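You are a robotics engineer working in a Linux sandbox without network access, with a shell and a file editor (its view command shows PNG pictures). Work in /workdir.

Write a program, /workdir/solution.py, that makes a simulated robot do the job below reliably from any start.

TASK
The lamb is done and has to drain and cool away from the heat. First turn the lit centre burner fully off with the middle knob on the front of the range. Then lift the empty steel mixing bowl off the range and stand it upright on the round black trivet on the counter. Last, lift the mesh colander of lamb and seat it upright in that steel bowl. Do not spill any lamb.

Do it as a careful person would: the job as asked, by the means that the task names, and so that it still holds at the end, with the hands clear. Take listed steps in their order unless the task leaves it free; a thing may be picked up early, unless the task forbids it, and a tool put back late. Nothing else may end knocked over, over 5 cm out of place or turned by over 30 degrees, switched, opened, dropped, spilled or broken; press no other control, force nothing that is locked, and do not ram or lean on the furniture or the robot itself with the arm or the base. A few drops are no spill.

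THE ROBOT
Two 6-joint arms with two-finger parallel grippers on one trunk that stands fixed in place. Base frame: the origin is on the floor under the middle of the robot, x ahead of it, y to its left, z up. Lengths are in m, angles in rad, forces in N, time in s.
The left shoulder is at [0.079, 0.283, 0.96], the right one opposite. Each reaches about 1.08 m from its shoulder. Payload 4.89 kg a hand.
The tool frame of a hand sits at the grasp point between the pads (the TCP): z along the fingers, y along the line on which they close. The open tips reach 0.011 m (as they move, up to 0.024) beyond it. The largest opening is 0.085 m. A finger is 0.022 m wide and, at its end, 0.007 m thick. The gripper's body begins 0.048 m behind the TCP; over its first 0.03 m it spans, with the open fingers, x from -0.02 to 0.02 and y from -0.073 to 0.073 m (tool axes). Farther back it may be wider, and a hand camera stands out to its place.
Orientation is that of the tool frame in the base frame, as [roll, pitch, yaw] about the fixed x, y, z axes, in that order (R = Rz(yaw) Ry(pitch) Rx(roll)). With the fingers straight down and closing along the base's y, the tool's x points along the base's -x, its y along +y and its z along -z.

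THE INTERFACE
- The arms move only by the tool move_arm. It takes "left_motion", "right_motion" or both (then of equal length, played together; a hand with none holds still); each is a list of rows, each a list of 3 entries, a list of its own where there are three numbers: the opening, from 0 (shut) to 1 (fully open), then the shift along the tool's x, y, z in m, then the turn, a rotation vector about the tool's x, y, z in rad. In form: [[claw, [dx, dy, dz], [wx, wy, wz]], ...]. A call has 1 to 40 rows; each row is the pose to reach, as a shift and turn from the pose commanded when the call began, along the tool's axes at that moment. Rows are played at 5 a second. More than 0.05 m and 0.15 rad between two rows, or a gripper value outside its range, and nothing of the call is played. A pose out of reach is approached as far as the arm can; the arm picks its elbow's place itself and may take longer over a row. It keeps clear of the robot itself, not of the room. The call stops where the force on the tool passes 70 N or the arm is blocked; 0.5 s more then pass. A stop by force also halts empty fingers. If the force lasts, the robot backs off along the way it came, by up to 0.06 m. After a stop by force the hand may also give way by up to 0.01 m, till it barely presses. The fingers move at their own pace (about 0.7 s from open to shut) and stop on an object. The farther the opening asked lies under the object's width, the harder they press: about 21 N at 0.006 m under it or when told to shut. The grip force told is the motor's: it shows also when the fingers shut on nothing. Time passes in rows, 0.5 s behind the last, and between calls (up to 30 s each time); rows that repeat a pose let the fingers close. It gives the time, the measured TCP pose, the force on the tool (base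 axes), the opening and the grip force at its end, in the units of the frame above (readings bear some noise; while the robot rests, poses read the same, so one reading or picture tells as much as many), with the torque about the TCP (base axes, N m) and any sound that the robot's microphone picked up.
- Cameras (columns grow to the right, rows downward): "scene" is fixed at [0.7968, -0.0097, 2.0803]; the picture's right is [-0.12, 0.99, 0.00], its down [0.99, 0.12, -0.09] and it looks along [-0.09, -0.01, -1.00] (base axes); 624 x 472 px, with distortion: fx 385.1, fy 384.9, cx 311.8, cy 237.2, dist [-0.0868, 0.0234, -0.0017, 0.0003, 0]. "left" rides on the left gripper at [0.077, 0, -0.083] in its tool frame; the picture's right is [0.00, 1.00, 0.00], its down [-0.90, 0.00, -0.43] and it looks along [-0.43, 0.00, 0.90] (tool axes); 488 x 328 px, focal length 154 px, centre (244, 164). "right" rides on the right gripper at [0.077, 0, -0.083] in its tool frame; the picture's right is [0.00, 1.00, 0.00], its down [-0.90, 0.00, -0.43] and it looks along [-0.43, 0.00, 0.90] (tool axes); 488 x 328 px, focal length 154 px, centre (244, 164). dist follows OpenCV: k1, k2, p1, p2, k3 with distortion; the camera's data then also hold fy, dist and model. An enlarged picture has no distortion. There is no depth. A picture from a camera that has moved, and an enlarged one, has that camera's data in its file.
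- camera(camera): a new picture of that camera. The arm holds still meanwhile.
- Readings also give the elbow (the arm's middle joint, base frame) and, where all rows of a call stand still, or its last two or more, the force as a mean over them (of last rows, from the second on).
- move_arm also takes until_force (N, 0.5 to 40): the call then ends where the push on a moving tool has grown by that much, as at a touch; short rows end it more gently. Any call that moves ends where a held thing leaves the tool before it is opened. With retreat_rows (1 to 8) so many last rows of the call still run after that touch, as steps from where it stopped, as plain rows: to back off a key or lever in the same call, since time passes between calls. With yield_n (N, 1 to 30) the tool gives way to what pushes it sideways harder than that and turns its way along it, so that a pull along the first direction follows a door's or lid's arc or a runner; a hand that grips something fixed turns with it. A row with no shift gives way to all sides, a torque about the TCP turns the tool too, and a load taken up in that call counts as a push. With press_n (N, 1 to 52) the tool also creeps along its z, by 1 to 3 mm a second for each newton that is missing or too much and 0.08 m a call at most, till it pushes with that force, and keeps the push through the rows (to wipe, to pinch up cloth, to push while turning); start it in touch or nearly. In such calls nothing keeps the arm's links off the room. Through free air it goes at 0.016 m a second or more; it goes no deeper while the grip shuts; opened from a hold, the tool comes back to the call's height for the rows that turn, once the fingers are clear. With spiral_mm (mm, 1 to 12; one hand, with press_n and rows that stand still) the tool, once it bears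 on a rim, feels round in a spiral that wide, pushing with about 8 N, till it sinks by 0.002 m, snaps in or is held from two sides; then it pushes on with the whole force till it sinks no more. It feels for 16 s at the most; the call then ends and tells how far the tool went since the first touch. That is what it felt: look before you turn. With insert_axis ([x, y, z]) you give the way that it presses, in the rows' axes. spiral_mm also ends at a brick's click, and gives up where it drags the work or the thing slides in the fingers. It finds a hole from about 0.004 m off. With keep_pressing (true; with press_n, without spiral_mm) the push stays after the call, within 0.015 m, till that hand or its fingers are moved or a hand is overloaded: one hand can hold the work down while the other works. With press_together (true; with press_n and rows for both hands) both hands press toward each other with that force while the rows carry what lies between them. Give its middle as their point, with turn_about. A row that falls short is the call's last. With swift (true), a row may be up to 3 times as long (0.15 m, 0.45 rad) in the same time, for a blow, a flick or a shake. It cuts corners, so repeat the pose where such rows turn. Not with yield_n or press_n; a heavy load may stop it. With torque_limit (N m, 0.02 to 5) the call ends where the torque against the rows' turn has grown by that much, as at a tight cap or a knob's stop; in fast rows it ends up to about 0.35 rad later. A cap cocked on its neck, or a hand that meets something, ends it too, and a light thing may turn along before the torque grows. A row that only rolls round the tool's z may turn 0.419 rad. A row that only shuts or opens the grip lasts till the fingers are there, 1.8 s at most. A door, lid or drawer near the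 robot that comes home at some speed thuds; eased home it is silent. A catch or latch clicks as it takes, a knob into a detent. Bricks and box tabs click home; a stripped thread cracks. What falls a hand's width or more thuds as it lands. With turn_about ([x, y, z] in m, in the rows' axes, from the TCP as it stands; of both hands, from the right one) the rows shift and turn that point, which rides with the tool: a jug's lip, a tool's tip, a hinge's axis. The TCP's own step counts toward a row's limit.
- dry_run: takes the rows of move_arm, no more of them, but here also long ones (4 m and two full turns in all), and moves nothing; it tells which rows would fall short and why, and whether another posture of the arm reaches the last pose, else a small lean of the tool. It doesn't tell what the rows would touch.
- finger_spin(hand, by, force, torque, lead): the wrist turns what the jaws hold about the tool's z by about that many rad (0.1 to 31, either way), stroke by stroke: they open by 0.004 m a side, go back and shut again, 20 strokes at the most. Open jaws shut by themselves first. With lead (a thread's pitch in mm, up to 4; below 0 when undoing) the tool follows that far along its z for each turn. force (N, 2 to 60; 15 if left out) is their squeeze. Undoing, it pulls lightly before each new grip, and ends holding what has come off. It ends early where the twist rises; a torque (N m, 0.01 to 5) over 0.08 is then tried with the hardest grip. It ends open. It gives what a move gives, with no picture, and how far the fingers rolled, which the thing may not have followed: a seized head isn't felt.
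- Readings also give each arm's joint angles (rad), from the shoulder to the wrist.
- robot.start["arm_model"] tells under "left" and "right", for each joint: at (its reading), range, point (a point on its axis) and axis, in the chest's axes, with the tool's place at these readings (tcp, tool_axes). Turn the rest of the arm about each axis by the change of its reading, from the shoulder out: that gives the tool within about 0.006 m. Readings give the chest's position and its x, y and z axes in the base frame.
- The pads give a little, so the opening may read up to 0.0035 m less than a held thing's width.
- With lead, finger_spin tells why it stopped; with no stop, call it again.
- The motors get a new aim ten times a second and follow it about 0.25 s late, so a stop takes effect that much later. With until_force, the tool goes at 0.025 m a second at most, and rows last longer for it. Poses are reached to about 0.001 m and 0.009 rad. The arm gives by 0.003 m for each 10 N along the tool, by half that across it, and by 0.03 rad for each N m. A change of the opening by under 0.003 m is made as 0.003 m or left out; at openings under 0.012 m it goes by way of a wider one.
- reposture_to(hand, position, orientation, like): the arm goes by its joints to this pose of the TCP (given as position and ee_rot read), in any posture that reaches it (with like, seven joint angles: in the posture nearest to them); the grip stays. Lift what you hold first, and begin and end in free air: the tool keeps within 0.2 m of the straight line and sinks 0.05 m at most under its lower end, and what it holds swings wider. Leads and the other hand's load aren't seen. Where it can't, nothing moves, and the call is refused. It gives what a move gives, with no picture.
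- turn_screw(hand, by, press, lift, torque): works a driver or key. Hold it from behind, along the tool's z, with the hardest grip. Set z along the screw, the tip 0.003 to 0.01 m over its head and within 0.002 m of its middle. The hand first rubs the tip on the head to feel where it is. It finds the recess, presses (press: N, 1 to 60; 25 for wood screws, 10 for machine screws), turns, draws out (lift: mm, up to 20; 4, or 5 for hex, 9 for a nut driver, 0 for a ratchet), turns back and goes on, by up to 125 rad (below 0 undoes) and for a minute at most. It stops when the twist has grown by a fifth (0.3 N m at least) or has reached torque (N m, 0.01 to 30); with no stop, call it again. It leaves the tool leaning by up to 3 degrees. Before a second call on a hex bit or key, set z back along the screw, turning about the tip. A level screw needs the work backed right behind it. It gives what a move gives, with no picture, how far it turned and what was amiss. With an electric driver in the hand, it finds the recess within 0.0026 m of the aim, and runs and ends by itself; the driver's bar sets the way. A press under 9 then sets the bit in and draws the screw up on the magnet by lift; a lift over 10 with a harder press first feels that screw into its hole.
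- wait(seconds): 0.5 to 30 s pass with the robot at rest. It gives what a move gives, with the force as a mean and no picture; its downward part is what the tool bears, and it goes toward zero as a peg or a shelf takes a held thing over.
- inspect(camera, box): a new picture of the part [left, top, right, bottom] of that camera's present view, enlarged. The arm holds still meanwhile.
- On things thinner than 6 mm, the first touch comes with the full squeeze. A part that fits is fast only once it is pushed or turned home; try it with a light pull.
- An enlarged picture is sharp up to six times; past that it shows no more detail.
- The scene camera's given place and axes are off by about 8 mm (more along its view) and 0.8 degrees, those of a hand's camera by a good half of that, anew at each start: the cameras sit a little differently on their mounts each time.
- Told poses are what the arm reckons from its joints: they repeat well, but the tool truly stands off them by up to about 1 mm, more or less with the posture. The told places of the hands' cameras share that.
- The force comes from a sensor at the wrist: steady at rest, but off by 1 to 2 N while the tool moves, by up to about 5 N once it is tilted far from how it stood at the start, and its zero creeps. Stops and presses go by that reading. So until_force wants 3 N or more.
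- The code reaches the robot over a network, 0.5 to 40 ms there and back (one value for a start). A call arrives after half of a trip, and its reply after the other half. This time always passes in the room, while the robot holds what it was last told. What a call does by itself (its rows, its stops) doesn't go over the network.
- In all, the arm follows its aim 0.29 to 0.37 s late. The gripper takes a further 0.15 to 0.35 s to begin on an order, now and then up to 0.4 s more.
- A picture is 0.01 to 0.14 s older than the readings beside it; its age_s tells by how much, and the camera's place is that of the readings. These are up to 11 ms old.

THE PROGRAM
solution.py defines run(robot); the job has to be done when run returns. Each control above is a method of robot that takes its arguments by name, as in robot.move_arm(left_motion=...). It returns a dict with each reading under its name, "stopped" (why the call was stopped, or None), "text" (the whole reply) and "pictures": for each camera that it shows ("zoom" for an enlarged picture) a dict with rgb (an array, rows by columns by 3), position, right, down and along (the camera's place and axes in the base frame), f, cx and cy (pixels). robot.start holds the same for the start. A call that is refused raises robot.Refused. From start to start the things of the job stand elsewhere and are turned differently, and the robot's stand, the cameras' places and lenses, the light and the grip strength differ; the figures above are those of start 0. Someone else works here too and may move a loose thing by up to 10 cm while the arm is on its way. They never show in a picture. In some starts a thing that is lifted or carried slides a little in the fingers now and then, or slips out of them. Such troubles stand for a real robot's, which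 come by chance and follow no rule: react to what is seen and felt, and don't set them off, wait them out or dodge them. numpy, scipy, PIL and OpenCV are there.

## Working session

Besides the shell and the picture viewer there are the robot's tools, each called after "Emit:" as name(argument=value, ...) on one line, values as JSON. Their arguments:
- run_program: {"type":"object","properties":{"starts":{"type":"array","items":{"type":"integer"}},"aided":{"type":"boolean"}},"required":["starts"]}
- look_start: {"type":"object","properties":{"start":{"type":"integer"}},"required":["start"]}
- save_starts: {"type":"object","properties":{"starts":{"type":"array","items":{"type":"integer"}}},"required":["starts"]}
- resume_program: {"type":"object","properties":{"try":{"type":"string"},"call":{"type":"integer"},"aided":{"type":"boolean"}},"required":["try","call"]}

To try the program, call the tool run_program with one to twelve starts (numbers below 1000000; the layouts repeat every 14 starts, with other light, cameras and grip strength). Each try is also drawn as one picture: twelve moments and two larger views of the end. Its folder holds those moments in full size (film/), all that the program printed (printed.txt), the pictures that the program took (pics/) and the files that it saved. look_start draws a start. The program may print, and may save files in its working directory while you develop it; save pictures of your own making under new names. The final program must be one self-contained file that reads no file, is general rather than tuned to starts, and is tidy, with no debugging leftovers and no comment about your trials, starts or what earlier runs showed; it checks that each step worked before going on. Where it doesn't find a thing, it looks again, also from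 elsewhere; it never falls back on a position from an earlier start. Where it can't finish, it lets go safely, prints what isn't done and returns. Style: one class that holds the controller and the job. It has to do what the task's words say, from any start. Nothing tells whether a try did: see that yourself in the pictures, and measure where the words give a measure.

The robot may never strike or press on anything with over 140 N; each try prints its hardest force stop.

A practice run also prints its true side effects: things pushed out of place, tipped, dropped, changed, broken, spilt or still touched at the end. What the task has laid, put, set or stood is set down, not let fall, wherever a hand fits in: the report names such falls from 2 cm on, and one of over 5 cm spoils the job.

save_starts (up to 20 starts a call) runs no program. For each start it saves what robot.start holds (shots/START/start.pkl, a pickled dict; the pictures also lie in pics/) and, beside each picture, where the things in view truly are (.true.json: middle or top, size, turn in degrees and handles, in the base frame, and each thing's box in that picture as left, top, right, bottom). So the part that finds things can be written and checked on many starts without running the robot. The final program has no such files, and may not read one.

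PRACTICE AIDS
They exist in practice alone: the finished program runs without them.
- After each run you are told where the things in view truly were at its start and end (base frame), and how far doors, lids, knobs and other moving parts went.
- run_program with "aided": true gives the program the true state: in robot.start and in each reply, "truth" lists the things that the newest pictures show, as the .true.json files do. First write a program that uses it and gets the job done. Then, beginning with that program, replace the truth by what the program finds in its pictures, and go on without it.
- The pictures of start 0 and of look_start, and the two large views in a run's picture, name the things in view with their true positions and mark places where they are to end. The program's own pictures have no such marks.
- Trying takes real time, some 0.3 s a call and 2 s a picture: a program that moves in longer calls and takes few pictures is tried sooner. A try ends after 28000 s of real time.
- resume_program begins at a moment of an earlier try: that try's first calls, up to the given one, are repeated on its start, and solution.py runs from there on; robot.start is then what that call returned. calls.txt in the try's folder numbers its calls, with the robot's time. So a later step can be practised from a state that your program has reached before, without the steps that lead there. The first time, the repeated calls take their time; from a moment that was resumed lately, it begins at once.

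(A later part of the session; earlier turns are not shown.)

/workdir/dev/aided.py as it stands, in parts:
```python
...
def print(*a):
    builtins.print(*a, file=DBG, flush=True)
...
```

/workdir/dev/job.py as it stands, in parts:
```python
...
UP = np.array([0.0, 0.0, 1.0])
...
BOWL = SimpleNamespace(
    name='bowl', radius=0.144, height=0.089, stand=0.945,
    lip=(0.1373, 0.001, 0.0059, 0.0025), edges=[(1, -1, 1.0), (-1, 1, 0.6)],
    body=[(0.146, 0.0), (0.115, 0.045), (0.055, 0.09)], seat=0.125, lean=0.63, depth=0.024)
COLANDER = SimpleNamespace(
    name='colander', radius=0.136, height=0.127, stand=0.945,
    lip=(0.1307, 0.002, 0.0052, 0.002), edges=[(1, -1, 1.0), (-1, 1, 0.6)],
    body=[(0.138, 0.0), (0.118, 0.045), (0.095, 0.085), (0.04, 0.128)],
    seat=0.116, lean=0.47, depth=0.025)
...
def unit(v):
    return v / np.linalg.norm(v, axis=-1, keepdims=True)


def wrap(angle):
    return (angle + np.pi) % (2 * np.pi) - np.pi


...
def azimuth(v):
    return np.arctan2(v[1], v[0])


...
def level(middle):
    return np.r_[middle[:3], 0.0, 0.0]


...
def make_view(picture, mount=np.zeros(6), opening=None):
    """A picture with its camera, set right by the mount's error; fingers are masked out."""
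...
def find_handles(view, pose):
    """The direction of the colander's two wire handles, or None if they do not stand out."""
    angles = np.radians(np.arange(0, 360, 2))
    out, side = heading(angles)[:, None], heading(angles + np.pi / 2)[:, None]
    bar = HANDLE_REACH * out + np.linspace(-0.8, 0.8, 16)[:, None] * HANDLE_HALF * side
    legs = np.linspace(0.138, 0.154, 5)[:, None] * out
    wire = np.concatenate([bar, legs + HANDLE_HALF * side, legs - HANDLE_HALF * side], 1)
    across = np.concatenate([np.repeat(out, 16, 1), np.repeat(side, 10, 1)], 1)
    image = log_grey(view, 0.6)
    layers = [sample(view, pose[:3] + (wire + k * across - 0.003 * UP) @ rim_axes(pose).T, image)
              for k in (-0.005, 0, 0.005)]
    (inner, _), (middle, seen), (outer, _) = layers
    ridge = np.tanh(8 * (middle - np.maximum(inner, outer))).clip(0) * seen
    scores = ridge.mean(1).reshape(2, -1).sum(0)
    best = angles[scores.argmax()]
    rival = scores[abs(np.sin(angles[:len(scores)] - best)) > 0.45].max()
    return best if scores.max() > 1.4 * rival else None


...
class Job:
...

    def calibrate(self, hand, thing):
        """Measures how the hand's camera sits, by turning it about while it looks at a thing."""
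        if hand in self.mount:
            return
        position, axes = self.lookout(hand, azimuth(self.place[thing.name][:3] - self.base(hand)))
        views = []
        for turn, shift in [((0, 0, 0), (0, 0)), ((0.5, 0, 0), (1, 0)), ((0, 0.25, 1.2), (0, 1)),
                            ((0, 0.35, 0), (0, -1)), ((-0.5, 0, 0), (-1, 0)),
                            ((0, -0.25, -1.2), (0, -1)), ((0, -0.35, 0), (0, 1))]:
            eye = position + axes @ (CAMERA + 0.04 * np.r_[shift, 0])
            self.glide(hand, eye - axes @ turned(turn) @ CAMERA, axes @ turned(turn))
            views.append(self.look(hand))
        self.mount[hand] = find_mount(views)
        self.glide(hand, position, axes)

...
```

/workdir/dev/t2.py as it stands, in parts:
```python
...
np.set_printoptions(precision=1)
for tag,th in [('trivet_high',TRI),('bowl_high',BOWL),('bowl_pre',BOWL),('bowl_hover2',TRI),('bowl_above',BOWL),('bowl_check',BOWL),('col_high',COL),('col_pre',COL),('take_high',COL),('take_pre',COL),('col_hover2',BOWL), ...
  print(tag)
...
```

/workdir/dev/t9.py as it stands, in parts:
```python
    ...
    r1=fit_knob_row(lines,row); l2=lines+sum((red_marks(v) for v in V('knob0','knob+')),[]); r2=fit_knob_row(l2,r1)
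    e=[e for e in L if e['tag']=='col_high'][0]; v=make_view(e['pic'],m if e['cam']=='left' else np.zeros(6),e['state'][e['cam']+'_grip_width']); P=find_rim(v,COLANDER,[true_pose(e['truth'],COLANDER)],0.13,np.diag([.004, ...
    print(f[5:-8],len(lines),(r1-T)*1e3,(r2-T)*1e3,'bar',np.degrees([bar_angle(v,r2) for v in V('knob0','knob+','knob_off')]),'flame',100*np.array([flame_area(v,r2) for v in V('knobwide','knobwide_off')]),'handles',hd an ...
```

```bash
cd /workdir && cat > dev/t11.py <<'EOF'
import pickle,glob,time,sys
exec(open('dev/job.py').read())
np.set_printoptions(precision=1,suppress=True,linewidth=170)
NAME={'bowl':'steel mixing bowl','colander':'mesh colander','trivet':'trivet'}
for f in sorted(glob.glob('runs/01[01]*/log.pkl')):
    L=pickle.load(open(f,'rb')); txt=f[5:-8]
    for tag,th in [('bowl_shut',BOWL),('bowl_lift2',BOWL),('col_shut',COLANDER),('col_lift2',COLANDER),('take_shut',COLANDER),('col_hover',COLANDER)]:
        for e in [e for e in L if e['tag']==tag]:
            h=e['cam']; t=e['truth'][NAME[th.name]]; c=np.array(t['centre'])+UP*th.height/2
            p=np.array(e['state'][h+'_position']); R=Rotation.from_euler('xyz',e['state'][h+'_ee_rot']).as_matrix()
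            o=unit(-R[:,2]*[1,1,0]); nom=p+0.003*UP-o*th.seat-R[:,2]*th.depth
            txt+='\n   %s b=%.0f off(out,side,up) %s tilt %s w %.4f'%(tag,np.degrees(wrap(azimuth(o)-np.pi)),(c-nom)@np.c_[o,np.cross(UP,o),UP]*1e3,t['tilt'],e['state'][h+'_grip_width'])
    print(txt)
EOF
python dev/t11.py; cat > dev/sh2.py <<'EOF'
import pickle,sys,numpy as np,cv2
from PIL import Image
L=pickle.load(open(sys.argv[1]+'/log.pkl','rb'))['log']; nc=int(sys.argv[3]) if len(sys.argv)>3 else 4
ims=[]
for k in map(int,sys.argv[2].split(',')):
    e=L[k]; im=cv2.resize(e['pic']['rgb'],(488,328)).copy(); cv2.putText(im,'%d %s'%(k,e['tag'][-45:]),(3,12),0,0.45,(255,255,0)); ims.append(im)
while len(ims)%nc: ims.append(np.zeros_like(ims[0]))
Image.fromarray(np.vstack([np.hstack(ims[i:i+nc]) for i in range(0,len(ims),nc)])).save('dev/v.png')
EOF
python dev/sh2.py runs/012_start0 30,33,34,42,43,44,46,47
```

```text
010_start4003
   bowl_shut b=0 off(out,side,up) [-8.4  0.6  3.7] tilt 0 w 0.0092
   bowl_lift2 b=0 off(out,side,up) [-9.1  1.4  5.6] tilt 1 w 0.0092
   col_shut b=-36 off(out,side,up) [-9.6  0.2  2.6] tilt 1 w 0.0107
   col_lift2 b=-36 off(out,side,up) [-10.5  -0.    3.6] tilt 0 w 0.0107
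   take_shut b=36 off(out,side,up) [-10.3  -4.6   3.8] tilt 1 w 0.0107
   col_hover b=0 off(out,side,up) [-10.1  -0.8   3.7] tilt 0 w 0.0107
010_start5004
   bowl_shut b=-0 off(out,side,up) [-7.5  0.4  3.7] tilt 0 w 0.0092
   bowl_lift2 b=-1 off(out,side,up) [-7.4 -0.5  5.2] tilt 1 w 0.0092
   col_shut b=-35 off(out,side,up) [-10.1   3.2   3.3] tilt 0 w 0.0108
   col_lift2 b=-36 off(out,side,up) [-10.3   1.5   4.4] tilt 1 w 0.0108
   take_shut b=36 off(out,side,up) [-9.2 -5.   3.8] tilt 1 w 0.0113
   col_hover b=-0 off(out,side,up) [-10.2  -3.3   4.4] tilt 1 w 0.0108
011_start22
   bowl_shut b=-0 off(out,side,up) [-6.8  1.1  5.1] tilt 1 w 0.0094
   bowl_lift2 b=-0 off(out,side,up) [-7.6  1.   6.1] tilt 1 w 0.0094
   col_shut b=-37 off(out,side,up) [-9.2 -0.7  2.2] tilt 1 w 0.0108
   col_lift2 b=-37 off(out,side,up) [-9.9 -1.4  4.4] tilt 0 w 0.0108
   take_shut b=36 off(out,side,up) [-8.7 -3.2  3.8] tilt 1 w 0.0108
   col_hover b=-0 off(out,side,up) [-9.9 -0.4  5.7] tilt 0 w 0.0104
011_start25
   bowl_shut b=-0 off(out,side,up) [-7.8 -0.4  2.8] tilt 1 w 0.0091
   bowl_lift2 b=-0 off(out,side,up) [-8.1 -0.1  4.9] tilt 1 w 0.0091
   col_shut b=-36 off(out,side,up) [-9.5 -0.8  1.5] tilt 1 w 0.0104
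   col_lift2 b=-36 off(out,side,up) [-11.1  -0.8  -7.9] tilt 2 w 0.0116
   take_shut b=36 off(out,side,up) [-8.7 -4.1  5.6] tilt 1 w 0.0112
   col_hover b=0 off(out,side,up) [-9.  -2.6  7.8] tilt 1 w 0.0112
011_start26
011_start31
   bowl_shut b=0 off(out,side,up) [-7.8  1.5  4. ] tilt 1 w 0.0091
   bowl_lift2 b=-0 off(out,side,up) [-8.2  0.2  6.1] tilt 1 w 0.0091
   col_shut b=-36 off(out,side,up) [-9.4  1.4  3.4] tilt 0 w 0.0109
   col_lift2 b=-36 off(out,side,up) [-9.8  1.   5.3] tilt 1 w 0.0109
   take_shut b=37 off(out,side,up) [-9.6 -1.5  4.8] tilt 1 w 0.0109
   col_hover b=0 off(out,side,up) [-10.5   1.3   5.1] tilt 1 w 0.0109
011_start37
   bowl_shut b=-0 off(out,side,up) [-6.7  0.8  3.9] tilt 1 w 0.0092
   bowl_lift2 b=-0 off(out,side,up) [-7.6  0.2  5. ] tilt 1 w 0.0092
   col_shut b=-36 off(out,side,up) [-9.2  0.8  1.9] tilt 0 w 0.0103
   col_lift2 b=-36 off(out,side,up) [-10.1   0.2   3.2] tilt 0 w 0.0103
   take_shut b=36 off(out,side,up) [-9.5 -3.1  3.8] tilt 1 w 0.0108
   col_hover b=1 off(out,side,up) [-9.6  0.6  5.3] tilt 0 w 0.0108
```

View /workdir/dev/v.png

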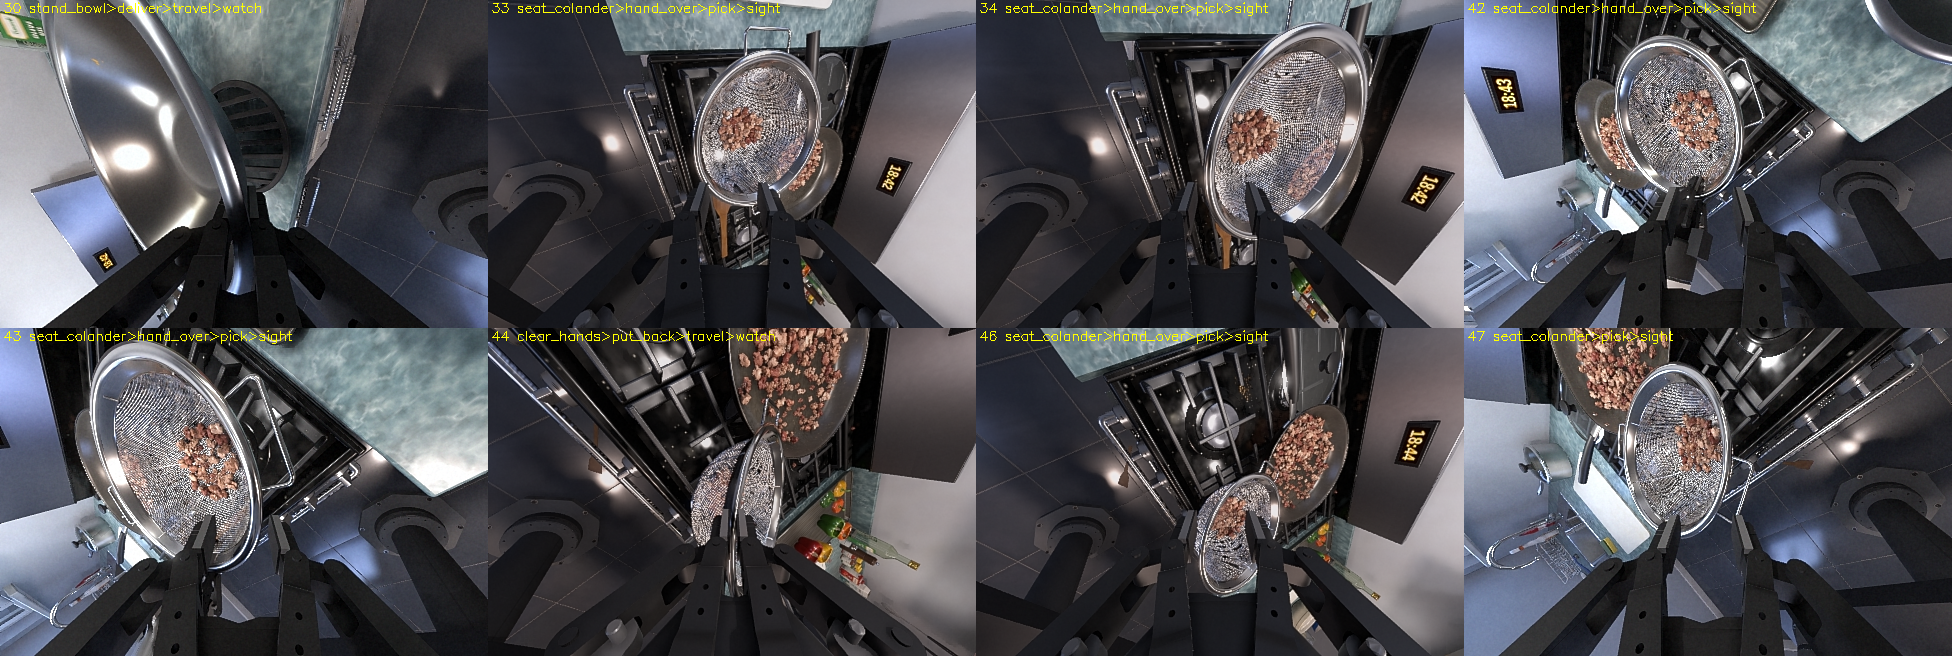

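```bash
cd /workdir && cat > dev/t12.py <<'EOF'
import pickle,glob,time,sys
src=open('dev/job.py').read().replace("return best if scores.max() > 1.4 * rival else None","return best,scores.max(),rival")
exec(src)
np.set_printoptions(precision=2,suppress=True,linewidth=170)
out={}
for f in sorted(glob.glob('runs/01[12]*/log.pkl')):
    L=pickle.load(open(f,'rb'))
    if isinstance(L,dict): M=L['mount']; L=L['log']
    else:
        try: M=pickle.load(open(f.replace('log','mount'),'rb'))
        except: continue
    for e in L:
        if e['cam']=='scene' or e.get('zoom'): continue
        if not (e['tag'] in ('dance','col_high','col_pre','take_high','take_pre','col_above','give_above') or 'calibrate' in e['tag'] or ('colander' in e['tag'] and 'sight' in e['tag'])): continue
        if ('dance' in e['tag'] or 'calib' in e['tag']) and e['cam']=='right': continue
        t=e['truth']['mesh colander']
        if t['tilt']>3: continue
        v=make_view(e['pic'],M[e['cam']],e['state'][e['cam']+'_grip_width']); P=level(np.array(t['centre'])+UP*0.0635)
        b,s,r=find_handles(v,P); err=abs((np.degrees(b)-t['yaw']+90)%180-90)
        out.setdefault(e['tag'][-25:],[]).append('%d:%.2f/%.2f'%(err,s,r))
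for k,v in out.items(): print(k,' '.join(v))
EOF
python dev/t12.py
```

```text
dance 0:0.59/0.23 0:0.42/0.27 80:0.34/0.14 84:0.20/0.12 0:0.61/0.46 0:0.42/0.34 0:0.81/0.31 10:0.46/0.29 0:0.43/0.30 90:0.35/0.18 88:0.22/0.09 0:0.64/0.42 0:0.40/0.36 0:0.59/0.28 4:0.38/0.25 14:0.36/0.28 90:0.29/0.19 80:0.18/0.13 0:0.44/0.25 16:0.33/0.22 0:0.55/0.29 84:0.35/0.32 0:0.41/0.30 86:0.29/0.17 86:0.35/0.17 0:0.51/0.42 2:0.43/0.31 0:0.61/0.35
col_high 2:0.83/0.46 2:0.76/0.42 2:1.09/0.38 2:0.91/0.46
col_pre 2:0.76/0.29 2:0.60/0.37 2:0.64/0.27 2:0.47/0.32
take_high 1:0.84/0.43 0:0.89/0.53 0:0.97/0.55 0:0.88/0.46
take_pre 1:0.72/0.34 12:0.35/0.25 10:0.62/0.24 8:0.55/0.27
give_above 1:1.29/0.34 2:1.23/0.35 0:0.88/0.34 0:0.84/0.42
col_above 31:0.42/0.39 24:0.40/0.18 30:0.47/0.31 0:0.49/0.38
turn_burner_off>calibrate 86:0.40/0.40 2:0.57/0.27 80:0.23/0.16 64:0.30/0.24 0:0.43/0.27 88:0.34/0.27 0:0.43/0.27 11:0.10/0.08 45:0.00/0.00 65:0.10/0.04 45:0.00/0.00 1:0.16/0.13 9:0.17/0.10 51:0.10/0.07
nder>hand_over>pick>sight 72:0.50/0.43 40:0.49/0.30 14:0.57/0.57 2:0.84/0.29
```

```bash
cd /workdir; cat -n dev/job.py | sed -n 1,420p
```

```text
     1	"""Turns the centre burner off, stands the steel bowl on the trivet and seats the colander in it.
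     2	
     3	Round things are found by their rims. A rim's pose is (x, y, z, lean to x, lean to y) of its
     4	middle. A bearing is the direction from that middle to the place where a hand grips the rim.
     5	A tool pose is a pair (position, axes). All lengths are in m and all angles in rad.
     6	"""
     7	import itertools
     8	import warnings
     9	from types import SimpleNamespace
    10	
    11	import cv2
    12	import numpy as np
    13	from scipy.optimize import least_squares
    14	from scipy.spatial.transform import Rotation
    15	
    16	UP = np.array([0.0, 0.0, 1.0])
    17	SIDE = {'left': 1, 'right': -1}
    18	OTHER = {'left': 'right', 'right': 'left'}
    19	CAMERA = np.array([0.077, 0.0, -0.083])
    20	REACH = 1.25
    21	TRIES = 5
    22	
    23	# stand: usual height of what it stands on; a search begins there and measures the true height.
    24	# lip: radius, depth under the top, half width and half height of the rim's cross-section.
    25	# edges: side of the lip, change of brightness outward and weight of each edge that it shows.
    26	# body: radius and depth of circles that enclose it. seat, lean, depth: how its wall is gripped.
    27	TRIVET = SimpleNamespace(
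    28	    name='trivet', radius=0.09, height=0.018, stand=0.92,
    29	    lip=(0.0877, 0.006, 0.0022, 0.0056), edges=[(1, 1, 1.0)])
    30	BOWL = SimpleNamespace(
    31	    name='bowl', radius=0.144, height=0.089, stand=0.945,
    32	    lip=(0.1373, 0.001, 0.0059, 0.0025), edges=[(1, -1, 1.0), (-1, 1, 0.6)],
    33	    body=[(0.146, 0.0), (0.115, 0.045), (0.055, 0.09)], seat=0.125, lean=0.63, depth=0.024)
    34	COLANDER = SimpleNamespace(
    35	    name='colander', radius=0.136, height=0.127, stand=0.945,
    36	    lip=(0.1307, 0.002, 0.0052, 0.002), edges=[(1, -1, 1.0), (-1, 1, 0.6)],
    37	    body=[(0.138, 0.0), (0.118, 0.045), (0.095, 0.085), (0.04, 0.128)],
    38	    seat=0.116, lean=0.47, depth=0.025)
    39	BOWL_FLOOR = 0.004
    40	HANDLE_REACH, HANDLE_HALF, HANDLE_BERTH = 0.159, 0.04, 0.55
    41	
    42	# The range's knobs: their spacing, the red mark over each axis, the bar's face before the panel.
    43	KNOB_ROW = np.array([-0.325, -0.24, -0.155, 0.0, 0.155, 0.24, 0.325])
    44	MARK_RISE, BAR_FACE = 0.032, 0.046
    45	
    46	# How far a fit may stray from its first guess in each part of a rim's pose.
    47	FREE_PLAY = np.diag([0.004, 0.004, 0.006, 0.04, 0.04])
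    48	UPRIGHT_PLAY, SIDEWAYS_PLAY = FREE_PLAY[:3], FREE_PLAY[:2]
    49	
    50	
    51	def unit(v):
    52	    return v / np.linalg.norm(v, axis=-1, keepdims=True)
    53	
    54	
    55	def wrap(angle):
    56	    return (angle + np.pi) % (2 * np.pi) - np.pi
    57	
    58	
    59	def heading(angle):
    60	    return np.stack([np.cos(angle), np.sin(angle), np.zeros_like(angle)], -1)
    61	
    62	
    63	def azimuth(v):
    64	    return np.arctan2(v[1], v[0])
    65	
    66	
    67	def turned(rotvec):
    68	    return Rotation.from_rotvec(rotvec).as_matrix()
    69	
    70	
    71	def frame(z, x):
    72	    z = unit(z)
    73	    x = unit(x - z * (x @ z))
    74	    return np.column_stack([x, np.cross(z, x), z])
    75	
    76	
    77	def level(middle):
    78	    return np.r_[middle[:3], 0.0, 0.0]
    79	
    80	
    81	def rim_axes(pose):
    82	    return turned(np.stack([-pose[..., 4], pose[..., 3], 0 * pose[..., 0]], -1))
    83	
    84	
    85	def lean_of(pose):
    86	    return np.linalg.norm(pose[3:])
    87	
    88	
    89	def apart(a, b):
    90	    return np.linalg.norm(a[:2] - b[:2])
    91	
    92	
    93	def make_view(picture, mount=np.zeros(6), opening=None):
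    94	    """A picture with its camera, set right by the mount's error; fingers are masked out."""
    95	    axes = Rotation.from_matrix(np.column_stack([picture[k] for k in ('right', 'down', 'along')]))
    96	    rgb = picture['rgb'].astype(np.float32)
    97	    view = SimpleNamespace(
    98	        rgb=rgb, grey=rgb.mean(2), eye=picture['position'] + axes.apply(mount[:3]),
    99	        axes=axes.as_matrix() @ turned(mount[3:]), dist=picture.get('dist'),
   100	        focal=np.array([picture['f'], picture.get('fy', picture['f'])]),
   101	        middle=np.array([picture['cx'], picture['cy']]) - 0.5,
   102	        clear=np.ones(rgb.shape[:2], np.float32), slopes={})
   103	    if opening is not None:
   104	        row, column = np.indices(view.clear.shape)
   105	        x, y = (column - view.middle[0]) / view.focal[0], (row - view.middle[1]) / view.focal[1]
   106	        view.clear[y > 0.09 + 0.55 * np.maximum(0, abs(x) - 0.12 - 4.6 * opening)] = 0
   107	    return view
   108	
   109	
   110	def project(view, points):
   111	    """Pixels of points, and whether each lies before the camera."""
   112	    local = (points - view.eye) @ view.axes
   113	    depth = np.maximum(local[..., 2], 1e-3)
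   114	    x, y = local[..., 0] / depth, local[..., 1] / depth
   115	    ahead = (depth > 0.01) & (x * x + y * y < 4)
   116	    if view.dist is not None:
   117	        k1, k2, p1, p2, k3 = view.dist
   118	        r = np.minimum(x * x + y * y, 4)
   119	        gain = 1 + r * (k1 + r * (k2 + r * k3))
   120	        x, y = (x * gain + 2 * p1 * x * y + p2 * (r + 2 * x * x),
   121	                y * gain + 2 * p2 * x * y + p1 * (r + 2 * y * y))
   122	    return (np.stack([x, y], -1) * view.focal + view.middle).astype(np.float32), ahead
   123	
   124	
   125	def sample(view, points, image):
   126	    """The image's values at a two-dimensional array of points, and which of them are in view."""
   127	    pixels, ahead = project(view, points)
   128	    seen = ahead & (cv2.remap(view.clear, pixels, None, cv2.INTER_LINEAR) > 0.99)
   129	    return cv2.remap(image, pixels, None, cv2.INTER_LINEAR), seen
   130	
   131	
   132	def mask_out(view, thing, pose):
   133	    """Marks the part of the view that a vessel hides."""
   134	    ring = heading(np.linspace(0, 2 * np.pi, 90))
   135	    body = np.concatenate([r * ring - depth * UP for r, depth in thing.body])
   136	    body = pose[:3] + body @ rim_axes(pose).T
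   137	    pixels = project(view, body[(body - view.eye) @ view.axes[:, 2] > 0.01])[0]
   138	    cv2.fillConvexPoly(view.clear, cv2.convexHull(pixels.astype(np.int32)), 0)
   139	    view.clear, view.slopes = cv2.erode(view.clear, np.ones((7, 7))), {}
   140	
   141	
   142	def log_grey(view, blur):
   143	    return np.log(cv2.GaussianBlur(view.grey, (0, 0), blur) + 20)
   144	
   145	
   146	def slopes(view, blur):
   147	    """The directions of the picture's edges, with its mask as a third layer."""
   148	    if blur not in view.slopes:
   149	        image = log_grey(view, blur)
   150	        slope = np.dstack([cv2.Sobel(image, -1, 1, 0), cv2.Sobel(image, -1, 0, 1)]) * blur / 8
   151	        slope /= np.sqrt((slope ** 2).sum(2, keepdims=True) + 0.02 ** 2)
   152	        view.slopes[blur] = np.dstack([slope * view.clear[..., None], view.clear])
   153	    return view.slopes[blur]
   154	
   155	
   156	def rim_scores(view, thing, poses, blur=1, points=96):
   157	    """How well the picture's edges follow the thing's rim at each pose; 1 is perfect."""
   158	    axes = rim_axes(poses)
   159	    out = heading(np.linspace(0, 2 * np.pi, points, endpoint=False)) @ axes.transpose(0, 2, 1)
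   160	    up = axes[:, None, :, 2]
   161	    radius, drop, wide, high = thing.lip
   162	    core = poses[:, None, :3] + radius * out - drop * up
   163	    rise, run = (((view.eye - core) * axis).sum(2, keepdims=True) for axis in (up, out))
   164	    outline = (wide ** 2 * rise * out - high ** 2 * run * up) / np.hypot(wide * rise, high * run)
   165	    total = seen = whole = 0
   166	    for side, sign, weight in thing.edges:
   167	        pixels, ahead = project(view, core + side * outline)
   168	        way = np.roll(pixels, -1, 1) - np.roll(pixels, 1, 1)
   169	        way /= np.linalg.norm(way, axis=2, keepdims=True) + 1e-6
   170	        slope = cv2.remap(slopes(view, blur), pixels, None, cv2.INTER_LINEAR) * ahead[..., None]
   171	        across = sign * (slope[..., 1] * way[..., 0] - slope[..., 0] * way[..., 1])
   172	        along = abs((slope[..., :2] * way).sum(2))
   173	        total += weight * (np.maximum(across, -0.7 * across) - along).sum(1)
   174	        seen += weight * slope[..., 2].sum(1)
   175	        whole += weight * points
   176	    return total / np.maximum(seen, 0.35 * whole)
   177	
   178	
   179	def fit_rim(view, thing, start, play, blurs=(2, 2, 1.4, 1.4, 1, 1, 1, 1)):
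   180	    """The best pose near start, and its score. Each row of play is a likely change of pose."""
   181	    random = np.random.default_rng(0)
   182	    mean, spread = np.zeros(len(play)), np.eye(len(play))
   183	    for blur in blurs:
   184	        steps = mean + random.standard_normal((250, len(play))) @ spread
   185	        scores = rim_scores(view, thing, start + steps @ play, blur) - 0.003 * (steps ** 2).sum(1)
   186	        best = steps[np.argsort(-scores)[:25]]
   187	        mean = best.mean(0)
   188	        spread = np.linalg.cholesky(1.5 * np.cov(best.T) + 0.001 * np.eye(len(play))).T
   189	    pose = start + mean @ play
   190	    return pose, rim_scores(view, thing, pose[None])[0]
   191	
   192	
   193	def looks_like(view, thing, pose):
   194	    """Tells the smooth bowl, the mesh with lamb in it and the black trivet from other rings."""
   195	    ring = heading(np.linspace(0, 2 * np.pi, 60)) @ rim_axes(pose).T * thing.radius
   196	    disc = pose[:3] + np.sqrt(np.linspace(0.01, 0.64, 14))[:, None, None] * ring
   197	    colour, seen = sample(view, disc, cv2.GaussianBlur(view.rgb, (0, 0), 1))
   198	    if seen.sum() < 40:
   199	        return False
   200	    colour = colour[seen]
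   201	    if thing is TRIVET:
   202	        around, seen = sample(view, pose[:3] + 1.2 * ring[None], view.rgb)
   203	        return seen.sum() > 8 and np.median((around[..., 1] / (around[..., 0] + 1))[seen]) > (
   204	            1.04 * np.median(view.rgb[..., 1] / (view.rgb[..., 0] + 1)))
   205	    rough = np.median(sample(view, disc, abs(log_grey(view, 0.8) - log_grey(view, 2)))[0][seen])
   206	    lamb = np.mean(colour[:, 0] > 1.25 * colour[:, 1] + 5)
   207	    if thing is BOWL:
   208	        return rough < 0.03 and lamb < 0.02 and np.median(colour) < 150
   209	    return rough > 0.028 and 0.02 < lamb < 0.35
   210	
   211	
   212	def find_rim(view, thing, guesses, span, play=UPRIGHT_PLAY):
   213	    """The thing's pose within span (sideways) of one of the guesses, or None."""
   214	    steps = np.arange(-span, span + 1e-6, 0.005 if len(guesses) == 1 else 0.008)
   215	    shifts = np.array([(x, y, 0, 0, 0) for x in steps for y in steps])
   216	    poses = np.concatenate([guess + shifts for guess in guesses])
   217	    poses = poses[(poses[:, 0] > 0) & (np.linalg.norm(poses[:, :2], axis=1) < REACH)]
   218	    blur = 2 if view.focal[0] > 500 * np.linalg.norm(guesses[0][:3] - view.eye) else 1
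   219	    scores = np.concatenate([rim_scores(view, thing, poses[k:k + 4000], blur, 48)
   220	                             for k in range(0, len(poses), 4000)])
   221	    fits = []
   222	    for _ in range(8):
   223	        start = poses[scores.argmax()]
   224	        scores[np.linalg.norm(poses[:, :3] - start[:3], axis=1) < 0.03] = -1
   225	        fits.append(fit_rim(view, thing, start, play))
   226	    for pose, score in sorted(fits, key=lambda fit: -fit[1]):
   227	        if score > 0.4 and looks_like(view, thing, pose):
   228	            return pose
   229	    return None
   230	
   231	
   232	def find_near(view, thing, believed):
   233	    """The thing's pose near where it was, also if it now stands higher, lower or tipped."""
   234	    pose = find_rim(view, thing, [believed], 0.13)
   235	    if pose is None:
   236	        guesses = [level(believed[:3] + rise * UP) for rise in (-0.03, -0.015, 0, 0.015)]
   237	        if thing is not TRIVET:
   238	            guesses += [np.r_[believed[:3] - 0.05 * lean ** 2 * UP, lean * heading(way)[:2]]
   239	                        for lean in (0.15, 0.3, 0.45, 0.6) for way in np.arange(12) * np.pi / 6]
   240	        pose = find_rim(view, thing, guesses, 0.13, UPRIGHT_PLAY if thing is TRIVET else FREE_PLAY)
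   241	    if pose is None or thing is TRIVET:
   242	        return pose
   243	    upright, upright_score = fit_rim(view, thing, level(pose), UPRIGHT_PLAY)
   244	    tipped, tipped_score = fit_rim(view, thing, pose, FREE_PLAY)
   245	    return tipped if tipped_score > upright_score + 0.1 else upright
   246	
   247	
   248	def fit_held(view, thing, believed, tool):
   249	    """The pose and score of a gripped vessel, which can swing, droop and slide in the fingers."""
   250	    out = unit((tool[0] - believed[:3]) * [1, 1, 0])
   251	    side = np.cross(UP, out)
   252	    play = np.array([level(0.008 * side), level(0.004 * tool[1][:, 2]), level(0.0015 * out),
   253	                     0.06 * np.r_[thing.seat * UP, out[:2]], np.r_[0, 0, 0, 0.04 * side[:2]]])
   254	    return fit_rim(view, thing, believed, play, (3, 2, 2, 1.4, 1.4, 1, 1, 1, 1))
   255	
   256	
   257	def find_handles(view, pose):
   258	    """The direction of the colander's two wire handles, or None if they do not stand out."""
   259	    angles = np.radians(np.arange(0, 360, 2))
   260	    out, side = heading(angles)[:, None], heading(angles + np.pi / 2)[:, None]
   261	    bar = HANDLE_REACH * out + np.linspace(-0.8, 0.8, 16)[:, None] * HANDLE_HALF * side
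   262	    legs = np.linspace(0.138, 0.154, 5)[:, None] * out
   263	    wire = np.concatenate([bar, legs + HANDLE_HALF * side, legs - HANDLE_HALF * side], 1)
   264	    across = np.concatenate([np.repeat(out, 16, 1), np.repeat(side, 10, 1)], 1)
   265	    image = log_grey(view, 0.6)
   266	    layers = [sample(view, pose[:3] + (wire + k * across - 0.003 * UP) @ rim_axes(pose).T, image)
   267	              for k in (-0.005, 0, 0.005)]
   268	    (inner, _), (middle, seen), (outer, _) = layers
   269	    ridge = np.tanh(8 * (middle - np.maximum(inner, outer))).clip(0) * seen
   270	    scores = ridge.mean(1).reshape(2, -1).sum(0)
   271	    best = angles[scores.argmax()]
   272	    rival = scores[abs(np.sin(angles[:len(scores)] - best)) > 0.45].max()
   273	    return best if scores.max() > 1.4 * rival else None
   274	
   275	
   276	def find_mount(views):
   277	    """The error of a hand camera's stated place and axes, from views of one scene."""
   278	    focal, middle = 220.0, np.array([330, 300])
   279	    x, y = np.meshgrid(np.arange(660) - middle[0], np.arange(500) - middle[1])
   280	    fan = np.dstack([x, y, np.full(x.shape, focal)]) @ views[0].axes.T
   281	    features = []
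   282	    for view in views:
   283	        image, seen = sample(view, view.eye + fan, view.grey)
   284	        spots, marks = cv2.SIFT_create(contrastThreshold=0.015).detectAndCompute(
   285	            image.astype(np.uint8), cv2.erode(seen.astype(np.uint8), np.ones((13, 13))))
   286	        rays = np.array([[*(spot.pt - middle - 0.25), focal] for spot in spots]).reshape(-1, 3)
   287	        features.append((unit(rays) @ views[0].axes.T, marks))
   288	    pairs = []
   289	    for i, j in itertools.combinations([k for k, f in enumerate(features) if len(f[0]) > 9], 2):
   290	        for best, second in cv2.BFMatcher().knnMatch(features[i][1], features[j][1], k=2):
   291	            a, b = features[i][0][best.queryIdx], features[j][0][best.trainIdx]
   292	            if best.distance < 0.75 * second.distance and a @ b > 0.95:
   293	                pairs.append((i, j, a @ views[i].axes, b @ views[j].axes))
   294	    mount = np.zeros(6)
   295	    if len(pairs) < 100:
   296	        return mount
   297	    i, j, a, b = map(np.array, zip(*pairs))
   298	    axes, eyes = np.array([v.axes for v in views]), np.array([v.eye for v in views])
   299	
   300	    def misses(mount, scale):
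   301	        places = eyes + axes @ mount[:3]
   302	        ray_a, ray_b = (np.einsum('nij,nj->ni', axes[k], ray @ turned(mount[3:]).T)
   303	                        for k, ray in ((i, a), (j, b)))
   304	        normal = np.cross(unit(places[i] - places[j]), ray_a + ray_b)
   305	        miss = (normal * (ray_a - ray_b)).sum(1) / np.maximum(np.linalg.norm(normal, axis=1), 0.3)
   306	        return np.r_[miss / scale, mount[:3] / 0.01, mount[3:] / 0.02]
   307	
   308	    for scale in (0.01, 0.003, 0.0012):
   309	        mount = least_squares(misses, mount, loss='cauchy', x_scale=0.005, args=(scale,)).x
   310	    return mount
   311	
   312	
   313	def red_marks(view):
   314	    """The lines of sight (eye, direction) to the small red marks in an enlarged view."""
   315	    rgb = cv2.GaussianBlur(view.rgb, (0, 0), 1)
   316	    red = (rgb[..., 0] - rgb[..., 1:].max(2)) / (rgb[..., 0] + 20)
   317	    count, labels, stats, _ = cv2.connectedComponentsWithStats((red > 0.2).astype(np.uint8))
   318	    lines = []
   319	    for k in range(1, count):
   320	        if stats[k, 4] >= 5 and stats[k, 2:4].max() < 0.09 * view.focal[0]:
   321	            blob = labels == k
   322	            pixel = np.argwhere(blob & (red > 0.7 * red[blob].max())).mean(0)[::-1]
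   323	            lines.append((view.eye, view.axes @ unit(np.r_[(pixel - view.middle) / view.focal, 1])))
   324	    return lines
   325	
   326	
   327	def mark_misses(row, lines):
   328	    """Angles between lines of sight and the marks of a row (x, y, z of the middle knob, inward)."""
   329	    marks = row[:3] + MARK_RISE * UP + KNOB_ROW[:, None] * heading(row[3] + np.pi / 2)
   330	    eyes, rays = map(np.array, zip(*lines))
   331	    return unit(marks - eyes[:, None]) - rays[:, None]
   332	
   333	
   334	def find_knob_row(lines, guess):
   335	    """The row of seven knobs near a guess, from marks seen from one place above it, or None."""
   336	    best, most = None, 5
   337	    for (eye, a), (_, b) in itertools.permutations([s for s in lines if s[1][2] < -0.1], 2):
   338	        a, b = a / -a[2], b / -b[2]
   339	        inward = azimuth(b - a) - np.pi / 2
   340	        if abs(wrap(inward - guess[3])) > 0.5 or apart(a, b) < 0.1:
   341	            continue
   342	        for first, second in itertools.combinations(KNOB_ROW, 2):
   343	            mark = eye + a * (second - first) / apart(a, b)
   344	            row = np.r_[mark - MARK_RISE * UP - first * unit(b - a), inward]
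   345	            if abs(row[2] - guess[2]) < 0.1 and apart(row, guess) < 0.25:
   346	                miss = np.linalg.norm(mark_misses(row, lines), axis=2).min(0)
   347	                votes = np.exp(-(miss / 0.012) ** 2).sum()
   348	                if votes > most:
   349	                    best, most = row, votes
   350	    return best
   351	
   352	
   353	def fit_knob_row(lines, row):
   354	    """The row that fits marks seen from several places."""
   355	    for scale in (0.02, 0.005, 0.002):
   356	        miss = np.linalg.norm(mark_misses(row, lines), axis=2)
   357	        near = np.flatnonzero(miss.min(1) < 5 * scale + 0.01)
   358	        pairs = near, miss.argmin(1)[near]
   359	        row = least_squares(lambda r: mark_misses(r, lines)[pairs].ravel(), row,
   360	                            loss='cauchy', f_scale=scale, x_scale=0.01).x
   361	    return row
   362	
   363	
   364	def bar_angle(view, row):
   365	    """How far the middle knob's bar is turned anticlockwise from upright, where it is off."""
   366	    inward, left = heading(row[3]), heading(row[3] + np.pi / 2)
   367	    along, across = np.meshgrid(np.linspace(-0.02, 0.02, 40), np.linspace(-0.011, 0.011, 45))
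   368	    angles, image, contrast = np.radians(np.arange(-14, 166)), log_grey(view, 1), []
   369	    for angle in angles:
   370	        c, s = np.cos(angle), np.sin(angle)
   371	        face = (along * c - across * s)[..., None] * UP + (along * s + across * c)[..., None] * left
   372	        stripes = sample(view, row[:3] - BAR_FACE * inward + face, image)[0].mean(1)
   373	        contrast.append(abs(np.diff(stripes)).sum())
   374	    window = np.hanning(15)
   375	    return angles[np.convolve(np.pad(contrast, 7, 'wrap'), window, 'valid').argmax()]
   376	
   377	
   378	def flame_area(view, row):
   379	    """The share of blue flame where the centre burner shows under the pan."""
   380	    side, rise = np.meshgrid(np.linspace(-0.07, 0.07, 60), np.linspace(0.085, 0.135, 25))
   381	    gap = (row[:3] + 0.27 * heading(row[3]) + rise[..., None] * UP
   382	           + side[..., None] * heading(row[3] + np.pi / 2))
   383	    rgb = sample(view, gap, view.rgb)[0]
   384	    return np.mean(rgb[..., 2] > 1.6 * rgb[..., 0] + 40)
   385	
   386	
   387	def grip_pose(thing, pose, bearing, roll, back=0.0, up=0.0):
   388	    """The tool pose with a finger on each side of the wall; roll picks the camera's side."""
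   389	    axes = rim_axes(pose)
   390	    out, top = axes @ heading(bearing), axes[:, 2]
   391	    z = -out * np.sin(thing.lean) - top * np.cos(thing.lean)
   392	    position = pose[:3] - 0.003 * top + thing.seat * out + (thing.depth - back) * z + up * UP
   393	    return position, frame(z, roll * np.cross(top, out))
   394	
   395	
   396	def straight(start, end, step=0.04, turn=0.13):
   397	    """Tool poses along a straight line, near enough to each other to be rows."""
   398	    twist = Rotation.from_matrix(start[1].T @ end[1]).as_rotvec()
   399	    count = int(max(np.linalg.norm(end[0] - start[0]) / step, np.linalg.norm(twist) / turn)) + 1
   400	    return [(start[0] + (end[0] - start[0]) * t, start[1] @ turned(twist * t))
   401	            for t in np.arange(1, count + 1) / count]
   402	
   403	
   404	class Job:
   405	    """The controller of the two arms, and the job. A step that fails raises RuntimeError."""
   406	
   407	    def __init__(self, robot):
   408	        self.robot = robot
   409	        self.state = robot.start
   410	        self.limits = np.array(robot.start['arm_model']['left']['range'])
   411	        self.claw = {hand: 1.0 for hand in SIDE}
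   412	        self.hold = {hand: None for hand in SIDE}
   413	        self.mount = {}
   414	        self.place = {}
   415	        self.free_spots = []
   416	        self.front = None
   417	        self.handles = None
   418	
   419	    # Kinematics
   420	
```

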